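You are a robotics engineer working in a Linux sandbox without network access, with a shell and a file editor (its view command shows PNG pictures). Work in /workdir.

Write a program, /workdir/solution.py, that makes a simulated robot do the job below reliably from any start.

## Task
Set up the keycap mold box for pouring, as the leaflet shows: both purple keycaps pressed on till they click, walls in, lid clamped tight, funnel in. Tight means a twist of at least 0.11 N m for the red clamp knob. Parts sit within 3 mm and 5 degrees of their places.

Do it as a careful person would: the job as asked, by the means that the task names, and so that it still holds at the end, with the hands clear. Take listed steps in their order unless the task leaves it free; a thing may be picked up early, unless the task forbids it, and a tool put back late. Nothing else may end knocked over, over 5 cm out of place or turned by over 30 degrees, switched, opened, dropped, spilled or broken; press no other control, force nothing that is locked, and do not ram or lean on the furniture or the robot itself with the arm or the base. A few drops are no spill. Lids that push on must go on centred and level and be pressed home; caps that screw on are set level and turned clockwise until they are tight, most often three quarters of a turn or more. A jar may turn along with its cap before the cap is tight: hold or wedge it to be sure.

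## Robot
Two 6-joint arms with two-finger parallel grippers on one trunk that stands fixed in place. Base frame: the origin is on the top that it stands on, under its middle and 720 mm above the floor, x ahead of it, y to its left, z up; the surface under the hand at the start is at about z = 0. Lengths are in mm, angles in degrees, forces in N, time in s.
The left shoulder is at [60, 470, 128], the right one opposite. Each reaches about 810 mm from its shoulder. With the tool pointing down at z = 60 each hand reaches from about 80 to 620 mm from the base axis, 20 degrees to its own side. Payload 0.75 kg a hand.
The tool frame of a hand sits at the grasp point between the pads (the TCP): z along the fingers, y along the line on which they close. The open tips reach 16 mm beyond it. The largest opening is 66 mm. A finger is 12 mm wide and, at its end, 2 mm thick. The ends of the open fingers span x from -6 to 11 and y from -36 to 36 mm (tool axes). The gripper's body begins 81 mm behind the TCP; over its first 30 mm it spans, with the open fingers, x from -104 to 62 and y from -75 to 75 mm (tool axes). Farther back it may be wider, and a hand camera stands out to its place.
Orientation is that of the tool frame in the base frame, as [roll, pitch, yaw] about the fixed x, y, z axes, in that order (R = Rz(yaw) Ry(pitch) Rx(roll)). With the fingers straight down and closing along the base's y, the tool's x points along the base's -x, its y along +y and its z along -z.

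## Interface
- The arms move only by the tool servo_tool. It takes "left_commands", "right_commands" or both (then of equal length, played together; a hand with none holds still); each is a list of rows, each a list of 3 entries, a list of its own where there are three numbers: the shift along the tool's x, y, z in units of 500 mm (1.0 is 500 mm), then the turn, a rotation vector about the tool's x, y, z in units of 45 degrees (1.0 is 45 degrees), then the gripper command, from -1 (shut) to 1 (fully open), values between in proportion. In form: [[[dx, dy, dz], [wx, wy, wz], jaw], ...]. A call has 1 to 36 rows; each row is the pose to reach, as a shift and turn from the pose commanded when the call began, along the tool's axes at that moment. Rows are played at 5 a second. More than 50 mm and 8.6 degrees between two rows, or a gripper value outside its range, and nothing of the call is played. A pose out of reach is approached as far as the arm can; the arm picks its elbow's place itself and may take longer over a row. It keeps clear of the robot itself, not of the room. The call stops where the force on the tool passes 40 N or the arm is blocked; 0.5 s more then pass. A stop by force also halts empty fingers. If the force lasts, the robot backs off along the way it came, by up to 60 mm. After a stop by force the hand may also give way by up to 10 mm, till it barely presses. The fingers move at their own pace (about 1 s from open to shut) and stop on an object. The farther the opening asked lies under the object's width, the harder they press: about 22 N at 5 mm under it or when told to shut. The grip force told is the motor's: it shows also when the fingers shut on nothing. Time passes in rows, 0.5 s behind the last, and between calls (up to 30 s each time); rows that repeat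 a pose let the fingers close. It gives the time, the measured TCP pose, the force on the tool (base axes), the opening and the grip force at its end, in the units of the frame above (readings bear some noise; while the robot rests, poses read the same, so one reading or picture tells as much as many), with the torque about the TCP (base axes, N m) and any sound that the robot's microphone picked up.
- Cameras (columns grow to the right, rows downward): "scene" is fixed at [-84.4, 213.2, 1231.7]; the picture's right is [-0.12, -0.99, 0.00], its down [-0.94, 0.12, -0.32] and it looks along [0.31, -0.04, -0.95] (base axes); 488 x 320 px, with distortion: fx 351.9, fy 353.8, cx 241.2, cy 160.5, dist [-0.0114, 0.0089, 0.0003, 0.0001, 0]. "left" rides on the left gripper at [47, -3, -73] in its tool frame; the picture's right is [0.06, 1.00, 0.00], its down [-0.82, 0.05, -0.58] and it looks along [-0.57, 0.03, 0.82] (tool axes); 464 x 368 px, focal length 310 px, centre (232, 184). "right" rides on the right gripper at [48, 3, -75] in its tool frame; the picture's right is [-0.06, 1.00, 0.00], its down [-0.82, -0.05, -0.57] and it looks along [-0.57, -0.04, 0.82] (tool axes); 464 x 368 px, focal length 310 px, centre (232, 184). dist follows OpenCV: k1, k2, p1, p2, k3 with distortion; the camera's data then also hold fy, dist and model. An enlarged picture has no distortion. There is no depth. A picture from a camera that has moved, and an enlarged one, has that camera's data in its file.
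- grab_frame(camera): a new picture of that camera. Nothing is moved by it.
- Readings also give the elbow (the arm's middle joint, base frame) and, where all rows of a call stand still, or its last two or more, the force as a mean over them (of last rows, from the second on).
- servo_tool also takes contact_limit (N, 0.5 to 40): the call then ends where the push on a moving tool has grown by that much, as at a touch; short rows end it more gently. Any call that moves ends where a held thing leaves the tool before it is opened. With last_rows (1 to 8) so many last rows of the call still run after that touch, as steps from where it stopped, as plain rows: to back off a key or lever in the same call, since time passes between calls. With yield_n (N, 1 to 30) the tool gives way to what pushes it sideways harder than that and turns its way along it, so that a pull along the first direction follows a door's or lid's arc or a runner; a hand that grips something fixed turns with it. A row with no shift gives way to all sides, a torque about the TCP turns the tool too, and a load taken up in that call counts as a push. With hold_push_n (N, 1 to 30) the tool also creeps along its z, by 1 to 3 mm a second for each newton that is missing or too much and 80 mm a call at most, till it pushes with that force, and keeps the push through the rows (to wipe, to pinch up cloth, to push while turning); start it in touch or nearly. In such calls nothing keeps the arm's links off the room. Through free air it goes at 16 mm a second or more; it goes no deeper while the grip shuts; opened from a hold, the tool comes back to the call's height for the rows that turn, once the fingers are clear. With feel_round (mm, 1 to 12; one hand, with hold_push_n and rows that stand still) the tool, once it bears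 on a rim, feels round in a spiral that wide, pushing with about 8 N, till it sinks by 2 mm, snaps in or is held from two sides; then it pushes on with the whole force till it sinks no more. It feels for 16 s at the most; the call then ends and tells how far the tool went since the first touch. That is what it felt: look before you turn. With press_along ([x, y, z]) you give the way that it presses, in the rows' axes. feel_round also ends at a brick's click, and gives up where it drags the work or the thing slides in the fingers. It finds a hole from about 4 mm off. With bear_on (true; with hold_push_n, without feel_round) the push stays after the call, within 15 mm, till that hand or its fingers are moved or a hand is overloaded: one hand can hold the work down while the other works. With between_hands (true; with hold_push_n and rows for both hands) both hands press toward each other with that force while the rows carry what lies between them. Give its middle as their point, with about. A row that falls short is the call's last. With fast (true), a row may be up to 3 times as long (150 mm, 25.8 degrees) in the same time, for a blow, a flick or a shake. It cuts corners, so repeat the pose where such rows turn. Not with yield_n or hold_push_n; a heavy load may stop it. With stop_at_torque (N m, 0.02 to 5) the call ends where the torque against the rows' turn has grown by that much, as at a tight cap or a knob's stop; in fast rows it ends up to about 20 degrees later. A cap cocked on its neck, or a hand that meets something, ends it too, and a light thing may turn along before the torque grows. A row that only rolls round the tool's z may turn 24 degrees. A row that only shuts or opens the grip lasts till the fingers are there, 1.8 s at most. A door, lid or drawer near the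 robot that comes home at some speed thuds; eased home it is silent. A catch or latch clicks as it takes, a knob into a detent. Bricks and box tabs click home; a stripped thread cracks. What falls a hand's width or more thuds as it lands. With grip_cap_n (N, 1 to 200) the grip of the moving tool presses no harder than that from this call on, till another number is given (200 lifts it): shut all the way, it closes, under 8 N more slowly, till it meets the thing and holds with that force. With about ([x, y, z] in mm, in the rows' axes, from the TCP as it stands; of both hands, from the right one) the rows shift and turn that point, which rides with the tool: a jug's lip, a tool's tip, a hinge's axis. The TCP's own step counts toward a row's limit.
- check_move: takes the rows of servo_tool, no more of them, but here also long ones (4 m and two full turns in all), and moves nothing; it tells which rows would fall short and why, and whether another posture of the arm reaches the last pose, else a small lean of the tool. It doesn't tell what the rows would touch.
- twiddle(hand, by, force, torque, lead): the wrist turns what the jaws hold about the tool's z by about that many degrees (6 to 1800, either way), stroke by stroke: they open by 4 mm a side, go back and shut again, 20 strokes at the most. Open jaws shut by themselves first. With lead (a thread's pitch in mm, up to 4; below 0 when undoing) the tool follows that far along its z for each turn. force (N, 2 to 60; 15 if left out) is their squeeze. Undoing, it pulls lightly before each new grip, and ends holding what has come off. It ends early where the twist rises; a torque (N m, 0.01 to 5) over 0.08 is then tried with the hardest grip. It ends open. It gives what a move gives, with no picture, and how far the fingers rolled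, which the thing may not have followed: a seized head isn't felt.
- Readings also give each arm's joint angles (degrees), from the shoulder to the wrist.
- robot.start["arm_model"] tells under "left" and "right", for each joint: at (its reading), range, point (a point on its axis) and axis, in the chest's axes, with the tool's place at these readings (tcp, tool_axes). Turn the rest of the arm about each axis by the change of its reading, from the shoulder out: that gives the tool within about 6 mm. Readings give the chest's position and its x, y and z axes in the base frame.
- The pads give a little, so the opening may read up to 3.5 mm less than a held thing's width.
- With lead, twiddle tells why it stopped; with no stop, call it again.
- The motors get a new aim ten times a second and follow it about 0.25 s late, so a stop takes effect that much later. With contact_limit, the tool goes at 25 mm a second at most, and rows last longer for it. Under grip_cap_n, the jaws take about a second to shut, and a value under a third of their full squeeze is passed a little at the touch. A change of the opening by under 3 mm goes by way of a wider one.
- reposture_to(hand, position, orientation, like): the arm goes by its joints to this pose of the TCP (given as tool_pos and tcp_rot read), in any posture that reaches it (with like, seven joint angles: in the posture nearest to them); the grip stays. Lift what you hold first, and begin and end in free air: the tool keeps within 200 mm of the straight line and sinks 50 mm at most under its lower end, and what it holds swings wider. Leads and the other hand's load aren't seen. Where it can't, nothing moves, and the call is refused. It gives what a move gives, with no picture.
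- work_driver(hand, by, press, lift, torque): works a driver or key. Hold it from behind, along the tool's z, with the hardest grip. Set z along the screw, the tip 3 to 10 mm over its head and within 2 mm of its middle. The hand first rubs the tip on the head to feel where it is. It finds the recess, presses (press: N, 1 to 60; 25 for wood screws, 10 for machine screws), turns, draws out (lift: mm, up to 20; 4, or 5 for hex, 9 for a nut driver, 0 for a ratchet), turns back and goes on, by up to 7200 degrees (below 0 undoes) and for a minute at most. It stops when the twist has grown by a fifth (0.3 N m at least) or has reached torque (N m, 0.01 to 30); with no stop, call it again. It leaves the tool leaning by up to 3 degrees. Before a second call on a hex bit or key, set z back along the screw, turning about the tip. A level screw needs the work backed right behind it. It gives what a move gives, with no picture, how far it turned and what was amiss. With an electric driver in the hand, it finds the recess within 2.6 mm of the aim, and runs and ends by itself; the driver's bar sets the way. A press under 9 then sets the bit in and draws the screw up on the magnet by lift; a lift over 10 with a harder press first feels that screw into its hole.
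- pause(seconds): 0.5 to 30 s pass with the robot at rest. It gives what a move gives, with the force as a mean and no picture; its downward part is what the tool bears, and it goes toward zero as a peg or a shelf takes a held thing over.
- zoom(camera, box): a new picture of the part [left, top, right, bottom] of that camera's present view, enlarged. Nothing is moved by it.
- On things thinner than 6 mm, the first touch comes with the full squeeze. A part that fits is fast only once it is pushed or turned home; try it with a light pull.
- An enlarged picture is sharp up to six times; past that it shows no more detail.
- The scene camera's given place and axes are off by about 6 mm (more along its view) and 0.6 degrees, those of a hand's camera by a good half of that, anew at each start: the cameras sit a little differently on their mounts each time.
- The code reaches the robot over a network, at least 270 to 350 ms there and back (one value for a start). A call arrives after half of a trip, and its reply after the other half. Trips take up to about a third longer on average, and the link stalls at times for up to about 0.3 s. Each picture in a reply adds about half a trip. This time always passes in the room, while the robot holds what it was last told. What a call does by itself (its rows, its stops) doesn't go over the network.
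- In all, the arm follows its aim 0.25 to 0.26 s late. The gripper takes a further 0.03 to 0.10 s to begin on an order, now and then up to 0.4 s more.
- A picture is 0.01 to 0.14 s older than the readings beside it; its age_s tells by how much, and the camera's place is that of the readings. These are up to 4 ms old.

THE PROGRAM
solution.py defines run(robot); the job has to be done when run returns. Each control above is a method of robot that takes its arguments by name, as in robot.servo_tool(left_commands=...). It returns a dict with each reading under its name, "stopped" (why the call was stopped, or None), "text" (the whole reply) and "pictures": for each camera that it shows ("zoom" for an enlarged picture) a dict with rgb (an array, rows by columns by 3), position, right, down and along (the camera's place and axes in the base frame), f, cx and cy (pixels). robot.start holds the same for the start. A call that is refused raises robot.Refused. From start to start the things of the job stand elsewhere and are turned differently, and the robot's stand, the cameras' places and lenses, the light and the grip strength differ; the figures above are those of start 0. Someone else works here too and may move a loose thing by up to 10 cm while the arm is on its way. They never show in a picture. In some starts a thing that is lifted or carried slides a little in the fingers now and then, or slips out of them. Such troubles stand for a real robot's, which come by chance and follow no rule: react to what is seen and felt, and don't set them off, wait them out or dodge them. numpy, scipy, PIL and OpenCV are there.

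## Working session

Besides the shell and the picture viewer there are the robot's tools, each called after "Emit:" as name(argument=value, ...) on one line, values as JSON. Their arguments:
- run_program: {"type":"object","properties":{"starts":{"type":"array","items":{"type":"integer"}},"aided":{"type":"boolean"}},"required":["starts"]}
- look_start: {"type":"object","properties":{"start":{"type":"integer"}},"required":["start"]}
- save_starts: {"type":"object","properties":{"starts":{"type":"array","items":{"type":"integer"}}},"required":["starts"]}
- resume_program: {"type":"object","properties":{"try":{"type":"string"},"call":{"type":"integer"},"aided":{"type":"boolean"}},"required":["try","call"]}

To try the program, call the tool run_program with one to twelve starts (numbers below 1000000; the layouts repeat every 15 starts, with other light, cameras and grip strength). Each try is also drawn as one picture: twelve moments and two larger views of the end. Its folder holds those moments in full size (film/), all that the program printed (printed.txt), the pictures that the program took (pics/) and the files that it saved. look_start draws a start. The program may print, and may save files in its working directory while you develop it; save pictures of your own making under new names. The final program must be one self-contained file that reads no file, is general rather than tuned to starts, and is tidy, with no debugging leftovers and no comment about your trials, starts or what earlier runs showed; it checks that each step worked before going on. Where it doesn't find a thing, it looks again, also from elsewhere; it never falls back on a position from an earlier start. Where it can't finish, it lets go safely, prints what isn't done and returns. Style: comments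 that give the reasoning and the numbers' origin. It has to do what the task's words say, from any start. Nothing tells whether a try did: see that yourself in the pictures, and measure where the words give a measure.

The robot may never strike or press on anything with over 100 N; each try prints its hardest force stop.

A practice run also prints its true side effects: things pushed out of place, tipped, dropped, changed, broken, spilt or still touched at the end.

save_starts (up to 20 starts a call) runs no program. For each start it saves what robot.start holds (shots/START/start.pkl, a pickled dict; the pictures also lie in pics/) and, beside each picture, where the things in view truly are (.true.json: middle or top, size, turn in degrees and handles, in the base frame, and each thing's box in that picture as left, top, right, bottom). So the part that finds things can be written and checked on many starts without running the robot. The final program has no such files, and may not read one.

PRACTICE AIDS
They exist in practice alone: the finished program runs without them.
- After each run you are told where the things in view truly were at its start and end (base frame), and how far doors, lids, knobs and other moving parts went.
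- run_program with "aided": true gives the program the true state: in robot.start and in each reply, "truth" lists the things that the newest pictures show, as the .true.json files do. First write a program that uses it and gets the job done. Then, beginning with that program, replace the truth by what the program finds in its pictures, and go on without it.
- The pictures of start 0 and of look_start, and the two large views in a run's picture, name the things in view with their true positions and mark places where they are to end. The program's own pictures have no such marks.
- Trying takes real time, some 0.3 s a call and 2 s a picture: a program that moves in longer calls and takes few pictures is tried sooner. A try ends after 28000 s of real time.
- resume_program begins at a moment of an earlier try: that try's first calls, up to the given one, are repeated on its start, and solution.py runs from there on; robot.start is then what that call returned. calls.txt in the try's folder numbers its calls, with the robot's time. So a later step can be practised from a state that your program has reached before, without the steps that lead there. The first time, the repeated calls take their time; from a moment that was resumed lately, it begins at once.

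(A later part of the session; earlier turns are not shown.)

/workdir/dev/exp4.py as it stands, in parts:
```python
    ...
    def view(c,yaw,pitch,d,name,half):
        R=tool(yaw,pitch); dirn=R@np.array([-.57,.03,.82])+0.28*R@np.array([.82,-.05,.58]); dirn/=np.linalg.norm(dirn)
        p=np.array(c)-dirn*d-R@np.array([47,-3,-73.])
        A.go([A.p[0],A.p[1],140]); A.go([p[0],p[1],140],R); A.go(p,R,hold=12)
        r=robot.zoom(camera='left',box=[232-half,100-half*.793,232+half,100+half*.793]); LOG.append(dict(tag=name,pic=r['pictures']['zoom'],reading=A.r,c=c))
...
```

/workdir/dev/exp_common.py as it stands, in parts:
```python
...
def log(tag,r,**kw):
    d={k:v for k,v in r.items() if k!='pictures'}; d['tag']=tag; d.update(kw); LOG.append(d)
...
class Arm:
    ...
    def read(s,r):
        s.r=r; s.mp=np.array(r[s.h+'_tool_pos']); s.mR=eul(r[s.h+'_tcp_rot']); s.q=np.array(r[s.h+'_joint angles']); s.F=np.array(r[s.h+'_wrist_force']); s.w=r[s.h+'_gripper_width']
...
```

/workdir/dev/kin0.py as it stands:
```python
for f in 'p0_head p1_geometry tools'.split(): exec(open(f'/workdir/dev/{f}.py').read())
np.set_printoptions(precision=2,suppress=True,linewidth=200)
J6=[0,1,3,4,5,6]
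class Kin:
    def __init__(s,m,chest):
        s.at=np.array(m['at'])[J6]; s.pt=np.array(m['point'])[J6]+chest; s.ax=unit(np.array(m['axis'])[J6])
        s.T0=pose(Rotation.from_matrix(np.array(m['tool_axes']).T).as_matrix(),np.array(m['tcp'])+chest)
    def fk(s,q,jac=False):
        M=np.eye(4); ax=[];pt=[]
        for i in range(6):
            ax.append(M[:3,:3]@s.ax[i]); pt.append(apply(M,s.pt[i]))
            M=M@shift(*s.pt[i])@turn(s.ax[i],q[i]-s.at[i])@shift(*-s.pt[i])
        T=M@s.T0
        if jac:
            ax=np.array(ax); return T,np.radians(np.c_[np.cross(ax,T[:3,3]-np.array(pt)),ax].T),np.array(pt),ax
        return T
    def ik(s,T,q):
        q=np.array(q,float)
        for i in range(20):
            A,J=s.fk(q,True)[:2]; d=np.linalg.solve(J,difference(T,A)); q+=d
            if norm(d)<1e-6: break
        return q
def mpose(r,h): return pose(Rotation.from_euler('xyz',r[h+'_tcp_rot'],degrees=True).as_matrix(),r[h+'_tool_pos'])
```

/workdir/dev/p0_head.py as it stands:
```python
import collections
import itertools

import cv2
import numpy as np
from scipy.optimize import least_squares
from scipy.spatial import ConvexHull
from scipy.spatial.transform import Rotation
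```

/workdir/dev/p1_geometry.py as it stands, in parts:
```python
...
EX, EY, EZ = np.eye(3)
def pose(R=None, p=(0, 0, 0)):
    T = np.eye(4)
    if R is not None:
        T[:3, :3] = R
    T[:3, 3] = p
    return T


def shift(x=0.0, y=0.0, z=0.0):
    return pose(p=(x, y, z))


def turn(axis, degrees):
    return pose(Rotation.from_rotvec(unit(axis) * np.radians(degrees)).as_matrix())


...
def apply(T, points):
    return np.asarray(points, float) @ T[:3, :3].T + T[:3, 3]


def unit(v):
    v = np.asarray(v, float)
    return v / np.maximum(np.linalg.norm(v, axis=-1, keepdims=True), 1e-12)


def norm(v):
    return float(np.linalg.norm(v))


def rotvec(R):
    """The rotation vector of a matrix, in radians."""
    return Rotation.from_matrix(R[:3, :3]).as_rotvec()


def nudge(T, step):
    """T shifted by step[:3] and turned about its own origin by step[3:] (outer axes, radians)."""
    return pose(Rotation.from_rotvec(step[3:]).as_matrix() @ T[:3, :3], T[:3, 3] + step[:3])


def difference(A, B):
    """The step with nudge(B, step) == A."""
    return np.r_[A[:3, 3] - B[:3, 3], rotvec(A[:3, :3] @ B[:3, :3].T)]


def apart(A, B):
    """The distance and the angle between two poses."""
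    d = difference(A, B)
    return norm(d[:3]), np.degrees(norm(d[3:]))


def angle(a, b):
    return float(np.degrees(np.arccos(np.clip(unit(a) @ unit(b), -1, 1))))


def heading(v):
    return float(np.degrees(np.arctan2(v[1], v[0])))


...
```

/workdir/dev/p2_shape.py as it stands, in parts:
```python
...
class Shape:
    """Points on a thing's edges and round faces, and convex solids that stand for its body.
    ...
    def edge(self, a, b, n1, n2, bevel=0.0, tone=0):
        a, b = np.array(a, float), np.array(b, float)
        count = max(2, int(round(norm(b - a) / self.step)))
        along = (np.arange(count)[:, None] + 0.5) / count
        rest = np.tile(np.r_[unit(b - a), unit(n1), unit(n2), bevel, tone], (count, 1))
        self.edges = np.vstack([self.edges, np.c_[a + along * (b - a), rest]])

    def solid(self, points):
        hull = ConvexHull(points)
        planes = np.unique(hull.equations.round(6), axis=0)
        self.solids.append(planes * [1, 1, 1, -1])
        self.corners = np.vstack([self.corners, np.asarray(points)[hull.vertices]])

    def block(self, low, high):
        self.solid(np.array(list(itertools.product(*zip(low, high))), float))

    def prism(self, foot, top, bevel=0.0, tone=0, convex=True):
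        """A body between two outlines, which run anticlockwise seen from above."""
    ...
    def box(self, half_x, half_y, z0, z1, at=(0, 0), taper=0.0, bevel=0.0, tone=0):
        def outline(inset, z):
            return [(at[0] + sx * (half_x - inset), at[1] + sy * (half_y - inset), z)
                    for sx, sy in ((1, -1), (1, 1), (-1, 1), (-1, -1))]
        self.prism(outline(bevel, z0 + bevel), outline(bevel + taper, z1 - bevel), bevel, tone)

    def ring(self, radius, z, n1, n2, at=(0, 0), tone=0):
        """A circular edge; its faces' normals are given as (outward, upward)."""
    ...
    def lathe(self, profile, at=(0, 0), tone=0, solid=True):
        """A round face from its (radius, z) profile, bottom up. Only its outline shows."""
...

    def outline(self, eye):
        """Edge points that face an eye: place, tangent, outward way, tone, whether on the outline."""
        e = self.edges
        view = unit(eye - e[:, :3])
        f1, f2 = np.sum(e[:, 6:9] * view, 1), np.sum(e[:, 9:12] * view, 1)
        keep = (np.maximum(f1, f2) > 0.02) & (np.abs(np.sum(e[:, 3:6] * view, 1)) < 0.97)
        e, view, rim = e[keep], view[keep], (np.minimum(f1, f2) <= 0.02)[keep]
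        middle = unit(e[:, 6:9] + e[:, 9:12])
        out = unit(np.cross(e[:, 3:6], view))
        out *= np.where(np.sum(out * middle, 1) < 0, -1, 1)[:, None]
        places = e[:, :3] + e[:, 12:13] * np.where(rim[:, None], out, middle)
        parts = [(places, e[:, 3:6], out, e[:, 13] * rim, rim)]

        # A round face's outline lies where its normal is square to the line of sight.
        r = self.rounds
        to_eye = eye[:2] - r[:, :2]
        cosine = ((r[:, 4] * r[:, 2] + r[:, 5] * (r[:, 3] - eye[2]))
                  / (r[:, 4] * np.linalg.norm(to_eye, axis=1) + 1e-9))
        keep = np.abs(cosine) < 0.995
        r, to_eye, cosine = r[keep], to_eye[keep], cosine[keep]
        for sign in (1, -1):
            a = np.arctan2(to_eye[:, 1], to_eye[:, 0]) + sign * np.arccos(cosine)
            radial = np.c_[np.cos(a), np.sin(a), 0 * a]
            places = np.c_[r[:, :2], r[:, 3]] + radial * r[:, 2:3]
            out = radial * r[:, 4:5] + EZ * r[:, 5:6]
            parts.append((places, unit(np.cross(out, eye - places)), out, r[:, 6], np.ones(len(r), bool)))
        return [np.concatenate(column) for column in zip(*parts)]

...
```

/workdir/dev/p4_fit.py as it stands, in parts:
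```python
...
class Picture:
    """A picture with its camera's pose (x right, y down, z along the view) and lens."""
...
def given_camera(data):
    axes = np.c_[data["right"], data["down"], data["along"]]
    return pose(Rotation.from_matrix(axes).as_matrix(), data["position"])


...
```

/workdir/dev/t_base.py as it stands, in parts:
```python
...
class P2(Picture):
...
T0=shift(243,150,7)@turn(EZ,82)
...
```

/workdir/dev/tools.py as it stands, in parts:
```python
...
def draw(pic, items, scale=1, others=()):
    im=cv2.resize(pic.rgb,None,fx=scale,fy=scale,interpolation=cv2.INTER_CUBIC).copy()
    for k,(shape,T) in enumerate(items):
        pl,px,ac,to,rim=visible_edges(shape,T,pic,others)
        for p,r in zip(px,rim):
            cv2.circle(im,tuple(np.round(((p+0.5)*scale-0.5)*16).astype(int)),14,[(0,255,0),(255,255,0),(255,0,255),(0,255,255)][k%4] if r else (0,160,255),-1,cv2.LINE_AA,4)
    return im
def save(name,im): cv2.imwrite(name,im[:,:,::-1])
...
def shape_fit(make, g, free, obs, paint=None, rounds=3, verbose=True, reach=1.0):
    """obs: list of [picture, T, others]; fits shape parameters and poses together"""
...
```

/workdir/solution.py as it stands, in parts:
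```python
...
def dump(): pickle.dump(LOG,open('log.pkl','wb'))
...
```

```bash
cd /workdir; cat > dev/t_base2.py <<'E'
__name__='x'
exec(open('/workdir/dev/t_base.py').read())
def make(h,sx,sr,st,ch,hp,px,pw,H,x0,x1,x2,x3,y0,y1,y2,y3,bev,bp,ax,ay,z0):
    s=Shape(1.2)
    s.box(ax,ay,z0,h,bevel=bev)
    for a in (1,-1):
        s.box(pw,pw,h-bp,hp,at=(a*px,0),tone=1,bevel=bp)
        s.lathe([(sr,h),(sr,st-ch)],at=(a*sx,0)); s.ring(sr-ch,st,(0,1),(1,1),at=(a*sx,0)); s.ring(sr,st-ch,(1,0),(1,1),at=(a*sx,0)); s.ring(sr,h,(1,0),(0,-1),at=(a*sx,0))
        for b in (1,-1):
            for poly in ([(x3,y3),(x0,y3),(x0,y2),(x1,y2),(x1,y1),(x2,y1),(x2,y0),(x3,y0)],[(x0,y0),(x1,y0),(x1,y1),(x0,y1)]):
                poly=[(a*x,b*y) for x,y in poly][::a*b]
                s.prism([(x,y,h) for x,y in poly],[(x,y,H) for x,y in poly],tone=-1,convex=False)
            for (xa,xb,ya,yb) in ((x0,x1,y0,y1),(x0,x3,y2,y3),(x2,x3,y0,y3),(x1,x3,y1,y3)):
                s.block((a*xa,b*ya,h),(a*xb,b*yb,H))
    return s
g=dict(h=14,sx=68,sr=3,st=66,ch=0.9,hp=17.5,px=15,pw=6.4,H=47,x0=36,x1=41,x2=47,x3=52,y0=16,y1=21,y2=27,y3=32,bev=0.8,bp=0.3,ax=81,ay=44.5,z0=2)
obs=[]
for n in 'b0 b1 b2 b3 b4'.split():
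    pic=P2(pickle.load(open(f'/workdir/runs/005_start1/{n}.pkl','rb')))
    f=fit(make(**g),T0,[pic],14); obs.append([pic,f.pose])
g=shape_fit(make,g,[k for k in g if k not in('bp','sx','h')],obs,rounds=5)
for k,o in enumerate(obs): save(f'/workdir/pics/fb{k}.png',draw(o[0],[(make(**g),o[1])]))
E
python3 dev/t_base2.py | tail -3
```

```text
[np.float64(0.84), np.float64(0.8), np.float64(0.81), np.float64(0.71), np.float64(0.73)] rms 0.51 {'sr': 2.93, 'st': 66.01, 'ch': 1.02, 'hp': 17.58, 'px': 15.04, 'pw': 6.38, 'H': 47.04, 'x0': 36.25, 'x1': 41.07, 'x2': 47.02, 'x3': 51.79, 'y0': 16.14, 'y1': 21.0, 'y2': 27.04, 'y3': 31.84, 'bev': 1.32, 'ax': 81.0, 'ay': 44.63, 'z0': 1.35}
[np.float64(0.85), np.float64(0.8), np.float64(0.81), np.float64(0.71), np.float64(0.73)] rms 0.51 {'sr': 2.93, 'st': 66.04, 'ch': 1.02, 'hp': 17.6, 'px': 15.05, 'pw': 6.38, 'H': 47.07, 'x0': 36.25, 'x1': 41.07, 'x2': 47.02, 'x3': 51.79, 'y0': 16.14, 'y1': 20.99, 'y2': 27.04, 'y3': 31.84, 'bev': 1.35, 'ax': 81.02, 'ay': 44.66, 'z0': 1.42}
sd {'sr': 0.01, 'st': 0.06, 'ch': 0.04, 'hp': 0.04, 'px': 0.02, 'pw': 0.01, 'H': 0.03, 'x0': 0.01, 'x1': 0.02, 'x2': 0.02, 'x3': 0.01, 'y0': 0.01, 'y1': 0.02, 'y2': 0.02, 'y3': 0.01, 'bev': 0.1, 'ax': 0.04, 'ay': 0.03, 'z0': 0.08}
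```

View /workdir/pics/fb1.png

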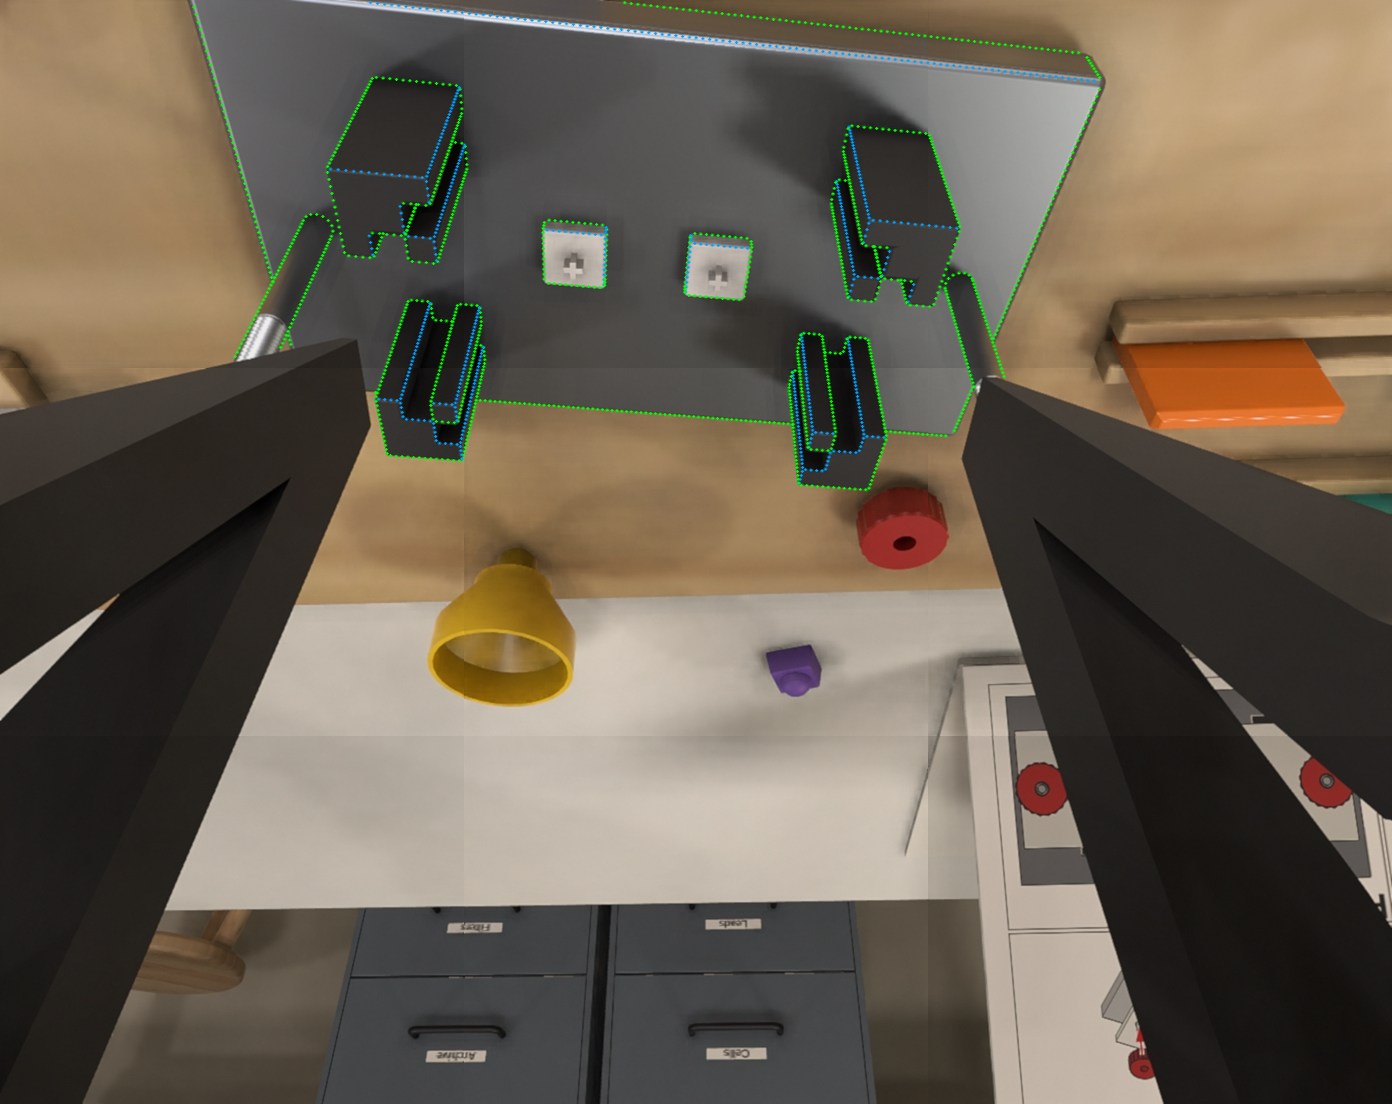

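```bash
cd /workdir; python3 - <<'E'
s=open('dev/p1_geometry.py').read()
s=s.replace('''    return pose(Rotation.from_rotvec(unit(axis) * np.radians(degrees)).as_matrix())
''','''    return pose(cv2.Rodrigues(unit(axis) * np.radians(degrees))[0])
''').replace('''pose(Rotation.from_rotvec(step[3:]).as_matrix() @ T[:3, :3], T[:3, 3] + step[:3])''','''pose(cv2.Rodrigues(np.array(step[3:], float))[0] @ T[:3, :3], T[:3, 3] + step[:3])''')
s+='''

def line(A, B, length=30.0, degrees=5.0):
    """Poses from just after A up to B, on a straight line and no farther apart than asked."""
    distance, turned = apart(A, B)
    count = int(max(1, np.ceil(distance / length), np.ceil(turned / degrees)))
    step = difference(B, A)
    return [nudge(A, step * k / count) for k in range(1, count + 1)]


def tilt(T):
    """How far a pose's z axis is from upright."""
    return angle(T[:3, 2], EZ)
'''
open('dev/p1_geometry.py','w').write(s)
E
cat > dev/p5_chain.py <<'E'
# ======================================================================================
# The arms
# ======================================================================================

# Waist, shoulder, elbow, forearm roll, wrist bend and wrist roll; the third reading is no joint.
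JOINTS = [0, 1, 3, 4, 5, 6]
# Planned poses keep about 10 degrees from the joints' stops, and away from a straight elbow or
# wrist, where a small move of the tool needs a large one of the joints.
LOWEST = np.array([-160, -90, 28, -95, 20, -163])
HIGHEST = np.array([160, 64, 168, 95, 116, 163])


class Chain:
    """The geometry of one arm. With all joints at zero it points up, the elbow kinked forward."""

    def __init__(self, model, chest):
        _, self.shoulder, elbow, _, wrist, _ = np.array(model["point"])[JOINTS] + chest
        self.upper, self.fore = norm(elbow - self.shoulder), norm(wrist - elbow)
        self.hand = norm(np.array(model["tcp"]) + chest - wrist)
        self.kink = model["at"][3] - angle(elbow - self.shoulder, wrist - elbow)

    def forward(self, q):
        return (shift(*self.shoulder) @ turn(EZ, -q[0]) @ turn(EY, q[1] + self.kink) @ shift(z=self.upper)
                @ turn(EY, q[2] - self.kink) @ shift(z=self.fore)
                @ turn(EZ, -q[3]) @ turn(EY, q[4]) @ turn(EZ, -q[5]) @ shift(z=self.hand))

    def inverse(self, T):
        """The joint angles for a tool pose, elbow up. Out of reach, the arm is stretched toward it."""
        wrist = T[:3, 3] - self.hand * T[:3, 2] - self.shoulder
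        cosine = (wrist @ wrist - self.upper ** 2 - self.fore ** 2) / (2 * self.upper * self.fore)
        bend = np.arccos(np.clip(cosine, -1, 1))
        slope = (np.arctan2(norm(wrist[:2]), wrist[2])
                 - np.arctan2(self.fore * np.sin(bend), self.upper + self.fore * np.cos(bend)))
        M = (turn(EY, -np.degrees(slope + bend)) @ turn(EZ, -heading(wrist)) @ T)[:3, :3]
        return np.array([-heading(wrist), np.degrees(slope) - self.kink, np.degrees(bend) + self.kink,
                         -heading(M[:2, 2]), angle(M[:, 2], EZ), -heading((-M[2, 0], M[2, 1]))])
E
cat > dev/a7.py <<'E'
exec(open('/workdir/dev/kin0.py').read()); exec(open('/workdir/dev/p5_chain.py').read())
D=[]
for run in ['007_start0','007_start12','007_start15','009_start4','009_start1']:
    L=pickle.load(open(f'runs/{run}/log.pkl','rb'))
    C={h:Chain(L[0]['arm_model'][h],np.array([0,0,128.])) for h in('left','right')}
    if run=='007_start0':
        for h in C: print(vars(C[h]),C[h].inverse(mpose(L[0],h)),L[0][h+'_joint angles'],difference(C[h].forward(C[h].inverse(mpose(L[0],h))),mpose(L[0],h)))
    prev=None
    for l in L:
        if 'cp' in l and 'left_tool_pos' in l:
            h=min(C,key=lambda h:norm(np.array(l[h+'_tool_pos'])-l['cp']))
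            q=C[h].inverse(mpose(l,h)); qc=C[h].inverse(pose(l['cR'],l['cp']))
            if prev is not None and prev[0]==h and l['tag']=='go' and abs(qc-q).max()<3: D.append(np.r_[q,qc-q,q-prev[1],h=='left',int(run.split('start')[1])])
            prev=(h,q)
D=np.array(D); print(len(D))
q=D[:,:6]; lag=D[:,6:12]; dq=D[:,12:18]
u=np.sin(np.radians(q[:,1]+11.2)); f=np.sin(np.radians(q[:,1]+q[:,2]))
for j in range(6):
    k=np.abs(dq[:,j])>0.5; s=np.sign(dq[k,j]); one=np.ones(k.sum())
    for name,A in (('c,h',np.c_[one,s]),('c,cu,cf,h,hu,hf',np.c_[one,u[k],f[k],s,s*u[k],s*f[k]])):
        x=np.linalg.lstsq(A,lag[k,j],rcond=None)[0]; print(j,k.sum(),(s>0).sum(),name,x,np.std(lag[k,j]-A@x).round(2))
for j in (0,1,2,4):
  print(j,[(st,hh,[round(float(np.mean(lag[(D[:,19]==st)&(D[:,18]==hh)&(dq[:,j]*s>0.3),j])),2) for s in (1,-1)]) for st in (0,12,15) for hh in (1,0)])
E
python3 dev/a7.py 2>&1 | grep -v Warn
```

```text
{'shoulder': array([ 60., 470., 128.]), 'upper': 305.87046277795446, 'fore': 299.94887897773515, 'hand': 199.72253252950705, 'kink': 11.246512254176906} [ 36.79  -8.83  87.95   0.02 101.74  36.69] [36.8, -8.8, 0.0, 88.0, 0.0, 101.7, 36.7] [ 0.  0.  0. -0. -0. -0.]
{'shoulder': array([  60., -470.,  128.]), 'upper': 305.8613247862502, 'fore': 300.02881528279914, 'hand': 199.72255756423712, 'kink': 11.216876890527317} [-0.12 -3.85 99.26  0.   85.4   0.18] [0.1, -3.8, 0.0, 99.2, 0.0, 85.5, -0.2] [-0.  0. -0. -0.  0.  0.]
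294
0 53 24 c,h [0.01 0.16] 0.12
0 53 24 c,cu,cf,h,hu,hf [ 0.05  0.07 -0.07  0.13 -0.15  0.09] 0.11
1 93 57 c,h [-0.82  0.61] 0.37
1 93 57 c,cu,cf,h,hu,hf [ 2.16 -0.55 -2.89 -1.37  0.56  1.85] 0.25
2 207 165 c,h [-0.59  0.48] 0.33
2 207 165 c,cu,cf,h,hu,hf [-3.79 -0.49  3.52  1.71  0.18 -1.35] 0.32
3 33 15 c,h [0.13 0.26] 0.16
3 33 15 c,cu,cf,h,hu,hf [-1.36 -0.24  1.64  0.2  -0.03  0.08] 0.13
4 199 34 c,h [0.11 0.26] 0.22
4 199 34 c,cu,cf,h,hu,hf [ 3.86  0.31 -4.02  2.15  0.05 -1.98] 0.21
5 117 67 c,h [-0.01  0.14] 0.22
5 117 67 c,cu,cf,h,hu,hf [ 1.94  0.36 -2.16  1.05 -0.04 -0.91] 0.2
0 [(0, 1, [0.22, -0.12]), (0, 0, [0.06, -0.14]), (12, 1, [0.14, -0.19]), (12, 0, [0.16, -0.08]), (15, 1, [0.26, -0.14]), (15, 0, [0.05, -0.1])]
1 [(0, 1, [-0.2, -1.55]), (0, 0, [-0.3, -1.89]), (12, 1, [-0.22, -1.56]), (12, 0, [-0.3, -2.04]), (15, 1, [-0.17, -1.68]), (15, 0, [-0.65, -1.94])]
2 [(0, 1, [-0.02, -0.93]), (0, 0, [-0.11, -0.91]), (12, 1, [-0.12, -0.87]), (12, 0, [-0.02, -0.7]), (15, 1, [-0.1, -1.08]), (15, 0, [-0.19, -1.01])]
4 [(0, 1, [0.01, -0.16]), (0, 0, [0.15, -0.16]), (12, 1, [0.15, -0.21]), (12, 0, [0.12, -0.25]), (15, 1, [0.38, -0.14]), (15, 0, [0.18, -0.07])]
```

```bash
cd /workdir; python3 - <<'E'
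s=open('dev/p2_shape.py').read()
s=s.replace('''    def outline(self, eye):''','''    def add(self, other, T):
        """Take in another shape, which stands upright at pose T."""
        edges, rounds = other.edges.copy(), other.rounds.copy()
        edges[:, :12] = (edges[:, :12].reshape(-1, 3) @ T[:3, :3].T).reshape(-1, 12)
        edges[:, :3] += T[:3, 3]
        rounds[:, :2] = rounds[:, :2] @ T[:2, :2].T + T[:2, 3]
        rounds[:, 3] += T[2, 3]
        self.edges, self.rounds = np.vstack([self.edges, edges]), np.vstack([self.rounds, rounds])
        for planes in other.solids:
            normals = planes[:, :3] @ T[:3, :3].T
            self.solids.append(np.c_[normals, planes[:, 3] + normals @ T[:3, 3]])
        self.corners = np.vstack([self.corners, apply(T, other.corners)])

    def distance(self, points):
        """About how far the nearest of the points is from the solids; below zero inside."""
        return min((points @ planes[:, :3].T - planes[:, 3]).max(1).min() for planes in self.solids)

    def outline(self, eye):''')
open('dev/p2_shape.py','w').write(s)
E
cat > dev/p3_models.py <<'E'
# ======================================================================================
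# The kit and the hand. Sizes were measured by fitting these shapes to enlarged pictures.
# A thing's origin is the middle of its underside, x along its length, z up.
# ======================================================================================

PLATE_TOP, PEDESTAL_TOP, POST_TOP, STUD_TOP = 14.0, 17.6, 47.0, 66.0
STUD_X, STEM_X = 68.0, 15.0
WALL_HEIGHT, LID_THICKNESS, KNOB_HEIGHT, FUNNEL_HEIGHT = 34.0, 6.0, 14.0, 42.0
BOARD_TOP = 7.0


def base_shape():
    s = Shape(1.2)
    s.box(81, 44.7, 1.4, PLATE_TOP, bevel=1.3)
    x0, x1, x2, x3 = 36.2, 41.05, 47.0, 51.8    # each post is an L round a small pillar,
    y0, y1, y2, y3 = 16.15, 21.0, 27.0, 31.85   # with a slot 6 wide on two sides of it
    for a in (1, -1):
        s.box(6.4, 6.4, PLATE_TOP - 0.3, PEDESTAL_TOP, at=(a * STEM_X, 0), bevel=0.3, tone=1)
        stud = (a * STUD_X, 0)
        s.lathe([(2.95, PLATE_TOP), (2.95, STUD_TOP - 1)], at=stud)
        s.ring(1.95, STUD_TOP, (0, 1), (1, 1), at=stud)
        s.ring(2.95, STUD_TOP - 1, (1, 0), (1, 1), at=stud)
        s.ring(2.95, PLATE_TOP, (1, 0), (0, -1), at=stud)
        for b in (1, -1):
            for plan in ([(x3, y3), (x0, y3), (x0, y2), (x1, y2), (x1, y1), (x2, y1), (x2, y0), (x3, y0)],
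                         [(x0, y0), (x1, y0), (x1, y1), (x0, y1)]):
                plan = [(a * x, b * y) for x, y in plan][::a * b]
                s.prism([(x, y, PLATE_TOP) for x, y in plan], [(x, y, POST_TOP) for x, y in plan],
                        tone=-1, convex=False)
            for xa, xb, ya, yb in ((x0, x1, y0, y1), (x0, x3, y2, y3), (x2, x3, y0, y3), (x1, x3, y1, y3)):
                s.block((a * xa, b * ya, PLATE_TOP), (a * xb, b * yb, POST_TOP))
    return s


def keycap_shape():
    s = Shape(0.5)
    s.box(9, 9, 0, 9.8, taper=1.0, bevel=0.8)
    slopes = np.radians([0, 22.5, 45, 67.5, 89])
    s.lathe(np.c_[6.1 * np.cos(slopes), 9.8 + 5.2 * np.sin(slopes)])
    return s


def wall_shape(length):
    s = Shape(0.8)
    s.box(length / 2, 2.5, 0, WALL_HEIGHT, bevel=0.7)
    return s


def lid_shape():
    s = Shape(1.0)
    s.box(79, 28, 0, LID_THICKNESS, bevel=0.7)
    for x, radius in ((STUD_X, 3.6), (-STUD_X, 3.6), (30, 1.4), (-30, 1.4), (0, 6.7)):
        s.ring(radius, LID_THICKNESS, (0, 1), (-1, 0), at=(x, 0))
    return s


def knob_shape():
    s = Shape(0.6)
    s.lathe([(12.7, 0), (12.7, KNOB_HEIGHT)])
    s.ring(12.7, 0, (1, 0), (0, -1))
    s.ring(12.4, KNOB_HEIGHT, (1, 0), (0, 1))
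    s.ring(3.3, KNOB_HEIGHT, (0, 1), (-1, 0))
    return s


def funnel_shape():
    s = Shape(0.8)
    s.lathe([(5.2, 0), (5.2, 11)])
    s.lathe([(12, 11), (12, 13), (21, 31), (21, FUNNEL_HEIGHT)])
    s.ring(5.2, 0, (1, 0), (0, -1))
    s.ring(12, 11, (1, 0), (0, -1))
    s.ring(21, FUNNEL_HEIGHT, (1, 0), (0, 1))
    s.ring(19.5, FUNNEL_HEIGHT, (0, 1), (-1, 0))
    return s


OPEN = 66.0
# A finger from its tip back: z, least and most x, and its inner and outer face beyond the jaws' gap.
FINGER = [(16, -1.8, 8.0, 0.0, 1.8), (-40, -22.4, 19.6, 5.7, 26.4), (-48, -26, 28.5, 5.4, 42), (-81, -32, 28.5, 5.4, 42)]
TIP_X, TIP_Z = 3.1, 16.0


@functools.lru_cache(maxsize=None)
def hand_shape(opening):
    """The hand in its tool frame, with those edges of the fingers that its own camera sees sharply."""
    s = Shape(0.7)
    for side in (1, -1):
        def at(x, beyond, z):
            return x, side * (opening / 2 + beyond), z
        s.edge(at(7.93, -0.03, 16), at(-1.72, -0.06, 16), EZ, -side * EY, tone=-1)
        s.edge(at(-1.72, -0.06, 16), at(-18.67, 4.68, -30), (-1, 0, 0.3), -side * EY, tone=-1)
        s.edge(at(8.1, 1.76, 16), at(14.29, 15.41, -15), (1, 0, 0.2), (-0.2, side, 0.4), tone=-1)
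        for pair in zip(FINGER, FINGER[1:]):
            s.solid(np.array([at(x, beyond, row[0]) for row in pair for x in row[1:3] for beyond in row[3:]]))
    return s


@functools.lru_cache(maxsize=None)
def hand_points(opening):
    """Points on the hand's outside, closest together at the fingertips."""
    z, *bounds = np.array(FINGER, float)[::-1].T
    points = []
    for level in (16, 13, 10, 6, 2, -3, -9, -16, -24, -32, -40, -48, -60, -72):
        x0, x1, inner, outer = (np.interp(level, z, bound) for bound in bounds)
        points += itertools.product(np.linspace(x0, x1, 4 if level > -10 else 7),
                                    [side * (opening / 2 + beyond) for side in (1, -1) for beyond in (inner, outer)], [level])
    # The body as the task gives it, continued up to the wrist, and room for the camera.
    points += itertools.product(np.linspace(-104, 62, 12), np.linspace(-75, 75, 11), [-81])
    points += itertools.product(np.linspace(-104, 62, 4), np.linspace(-75, 75, 4), [-120, -160, -200])
    points += itertools.product([30, 50, 70], [-22, 0, 22], [-66])
    return np.array(points, float)
E
cat > dev/p6_arm.py <<'E'


# A joint rests short of its aim: by SAG under the arm's weight, and by SLACK against its last
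# motion, from friction (degrees, from comparing aims with readings after free moves).
SAG = np.array([0.0, -0.85, -0.5, 0.05, 0.05, 0.0])
SLACK = np.array([0.2, 0.6, 0.42, 0.18, 0.26, 0.2])


class Arm:
    """One arm and its camera. Poses are true ones: the readings with the joints' offsets added."""

    def __init__(self, robot, side):
        self.robot, self.side = robot, side
        self.chain = Chain(robot.start["arm_model"][side], robot.start["chest position"])
        self.offsets = np.zeros(6)
        self.read(robot.start)
        self.aim = self.joints + SAG        # what the motors are believed to have been told last
        self.jaw = OPEN
        self.given_mount = inv(self.pose) @ given_camera(robot.start["pictures"][side])
        self.mount = self.given_mount

    def read(self, reply):
        rotation = Rotation.from_euler("xyz", reply[self.side + "_tcp_rot"], degrees=True).as_matrix()
        self.joints = self.chain.inverse(pose(rotation, reply[self.side + "_tool_pos"]))
        self.opening = reply[self.side + "_gripper_width"]
        self.reply = reply

    @property
    def pose(self):
        return self.chain.forward(self.joints + self.offsets)

    def solve(self, T):
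        return self.chain.inverse(T) - self.offsets

    def room(self, T):
        """How many degrees the joints have to spare at a pose; below zero it is out of reach."""
        q = self.solve(T)
        return min((q - LOWEST).min(), (HIGHEST - q).min())

    def play(self, aims, **options):
        """Send joint aims as rows, within the rows' limits. Tells whether all were played."""
        poses = [self.chain.forward(self.aim)]
        for aim in aims:
            poses += line(poses[-1], self.chain.forward(aim), 48, 8.2)
        for first in range(0, len(poses) - 1, 36):
            steps = [inv(poses[first]) @ T for T in poses[first + 1:first + 37]]
            rows = [[(T[:3, 3] / 500).tolist(), (np.degrees(rotvec(T)) / 45).tolist(),
                     float(np.clip(2 * self.jaw / OPEN - 1, -1, 1))] for T in steps]
            self.read(self.robot.servo_tool(**{self.side + "_commands": rows}, **options))
            if self.reply["stopped"]:
                self.aim = self.joints + SAG
                return False
        self.aim = aims[-1]
        return True

    def follow(self, path, free=True, rest=1, **options):
        """Go through joint positions, aiming past each by what the joints will fall short."""
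        path = np.array([self.joints] + list(path))
        ways = np.clip(np.diff(path, axis=0) / 0.06, -1, 1)
        aims = list(path[1:] + SAG + SLACK * ways)
        done = self.play(aims + aims[-1:] * rest, **options)
        if free:
            # The robot doesn't tell its aim. In free air it lies within the slack of the reading.
            lag = np.clip(self.aim - self.joints - SAG, -SLACK, SLACK)
            moved = (self.joints - path[-2]) * ways[-1] > 0.15
            self.aim = self.joints + SAG + np.where(moved & done, SLACK * ways[-1], lag)
        return done

    def move(self, T, step=30.0, **options):
        """Go straight to a pose, `step` mm a row."""
        return self.follow([self.solve(P) for P in line(self.pose, T, step)], **options)

    def settle(self, T, within=0.5, tries=4):
        """Go to a pose in free air and correct by the readings. Returns how far off it ends."""
        for _ in range(tries):
            distance, turned = apart(self.pose, T)
            if distance < within and turned < within * 0.6:
                break
            self.move(T)
        return apart(self.pose, T)[0]

    def hold_still(self, rows=1, **options):
        return self.play([self.aim] * rows, **options)

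    def set_jaw(self, width):
        self.jaw = width
        self.hold_still(4)

    def look(self, box=None):
        """A picture from the hand's camera, or an enlarged one of a part of its view."""
        if box is None:
            data = self.robot.grab_frame(camera=self.side)["pictures"][self.side]
        else:
            data = self.robot.zoom(camera=self.side, box=[float(v) for v in box])["pictures"]["zoom"]
        # The picture carries the camera's place by the readings, so these are fresh as well.
        self.joints = self.chain.inverse(given_camera(data) @ inv(self.given_mount))
        picture = Picture(data, self.pose @ self.mount)
        picture.blockers = [(hand_shape(round(min(self.opening, OPEN))), self.pose)]
        return picture

    def find_mount(self, data):
        """Find where the camera truly sits on the hand, from a picture of the open fingers."""
        picture = Picture(data, self.given_mount)
        starts = [shift(*(self.given_mount[:3, 2] * depth + EY * across)) for depth in (-10, 0, 10) for across in (-3, 3)]
        best = max((fit(hand_shape(OPEN), start, [picture], 6, spread=(6, 6, 10, 1, 1, 1)) for start in starts),
                   key=lambda found: found.score)
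        self.mount = inv(best.pose) @ self.given_mount
        return best.score > 0.8
E
sed -i 's/^import itertools/import functools\nimport itertools/' dev/p0_head.py
cat > dev/rec.py <<'E'


import pickle, time, os
LOG = []
class Rec:
    """development recorder"""
    def __init__(s, robot): s._r = robot; s.start = robot.start; s.Refused = robot.Refused; s.truth = {}; s.note(robot.start); s.n = 0
    def note(s, r):
        for a in (r.get('truth') or []): s.truth[(a['name'], a.get('id', tuple(np.round(a['centre'], -1))))] = a
    def __getattr__(s, name):
        f = getattr(s._r, name)
        def call(**kw):
            r = f(**kw); s.n += 1
            LOG.append(dict(n=s.n, call=name, kw={k: v for k, v in kw.items() if 'commands' not in k}, r={k: v for k, v in r.items() if k != 'pictures'}))
            return r
        return call
def keep(name, obj): pickle.dump(obj, open(name + '.pkl', 'wb'))
def pic_data(p): return dict(rgb=p.rgb, f=p.f, cx=p.centre[0] + .5, cy=p.centre[1] + .5, position=p.eye, right=p.camera[:3, 0], down=p.camera[:3, 1], along=p.camera[:3, 2])
np.set_printoptions(precision=2, suppress=True, linewidth=200)
def tool_at(x, y, z, yaw=0, lean=0): return shift(x, y, z) @ turn(EZ, yaw) @ turn(EY, 180 + lean)
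def d6(A, B): return difference(A, B) * [1, 1, 1, 57.3, 57.3, 57.3]
E
cat > dev/exp6.py <<'E'
def run(robot):
    robot = Rec(robot)
    arms = {h: Arm(robot, h) for h in ('left', 'right')}
    base = [a for a in robot.start['truth'] if a['name'] == 'mold box base'][0]
    for h, A in arms.items():
        A.find_mount(robot.start['pictures'][h])
        q = A.solve(tool_at(200, 610 if h == 'left' else -610, 300, 45 if h == 'left' else -45))
        A.follow(np.linspace(A.joints, q, 12)[1:])
    tiles = []
    for j in range(3):
        tiles.append([robot.zoom(camera='scene', box=[i * 488 / 3, j * 320 / 3, (i + 1) * 488 / 3, (j + 1) * 320 / 3])['pictures']['zoom'] for i in range(3)])
    keep('tiles', dict(tiles=tiles, truth=robot.start['truth'], scene=robot.start['pictures']['scene']))
    if base['yaw'] == 82:
        A = arms['left']; t0 = time.time()
        def pr(t): print(t, d6(A.pose, T), 'lag', A.aim - A.joints - SAG, 'F', A.reply['left_wrist_force'], A.reply['stopped'], A.reply['time'])
        T = tool_at(240, 0, 100, -30); A.jaw = 0
        A.follow(np.linspace(A.joints, A.solve(T), 16)[1:]); pr('arrive')
        for k in range(3): A.move(T); pr('corr')
        for d in ([2, 0, 0], [-1, 1, 0], [0, -2, 0], [0, 0, -10], [.7, .7, 0], [0, 0, -40]):
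            T = shift(*d) @ T
            for k in range(2): A.move(T); pr(str(d))
        robot.pause(seconds=3); A.hold_still(); pr('3s')
        T0 = T.copy()
        for z in range(5, 50, 5):
            T = shift(z=-z) @ T0; A.play([A.solve(T) + SAG + SLACK * [0, 1, 1, 0, -1, 0]] * 3); pr(f'down {T[2,3]}')
            if A.reply['stopped']: break
        T = T0; A.move(T); A.settle(T); pr('free')
        A.move(shift(z=-40) @ T0, step=3, free=False, contact_limit=4); pr('contact'); print(A.reply['text'][:150]); z = A.pose[2, 3]
        A.hold_still(3); pr('same')
        A.move(T); pr('up'); A.settle(T)
        T = T0.copy(); T[2, 3] = z + 3; A.settle(T); pr('near')
        A.hold_still(14, hold_push_n=8); pr('push'); print(A.reply['text'][:150])
        A.hold_still(3); pr('same')
        A.play([A.solve(shift(z=40) @ A.chain.forward(A.aim))] * 3); pr('up40'); A.settle(T0); A.settle(T)
        A.hold_still(14, hold_push_n=8, feel_round=2); pr('feel'); print(A.reply['text'][:300], '...', A.reply['text'][-300:], list(A.reply))
        A.play([A.solve(shift(z=40) @ A.chain.forward(A.aim))] * 3); pr('up40')
        print(robot.check_move(left_commands=[[[0, 0, -.1], [0, 0, 0], 1], [[.4, 0, -.1], [0, 0, 0], 1], [[-1.4, 0, -.1], [0, 0, 0], 1]]))
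    keep('log', LOG)
E
cat > dev/build.sh <<'E'
#!/bin/bash
# build.sh extra... : library modules + extras -> solution.py
cd /workdir/dev
python3 - "$@" <<'P'
import sys,glob
parts=[open(f).read().strip('\n') for f in sorted(glob.glob('p[0-9]*.py'))+sys.argv[1:]]
open('/workdir/solution.py','w').write('\n\n\n'.join(parts)+'\n')
P
python3 -m pyflakes /workdir/solution.py 2>/dev/null | head; python3 -c "import ast;ast.parse(open('/workdir/solution.py').read())"
E
chmod +x dev/build.sh; dev/build.sh rec.py exp6.py; python3 -c "
import sys; sys.path.insert(0,'/workdir'); import solution as s, pickle
class R: start=pickle.load(open('shots/1/start.pkl','rb'))
A=s.Arm(R,'left'); print(A.find_mount(R.start['pictures']['left']),A.mount, A.room(s.tool_at(200,610,300,45)), A.room(s.tool_at(240,0,100,-30)))"
```

```text
True [[  0.06  -0.82  -0.57  47.73]
 [  1.     0.05   0.04  -0.76]
 [ -0.    -0.57   0.82 -75.66]
 [  0.     0.     0.     1.  ]] 10.55730142434443 32.404882219318914
```

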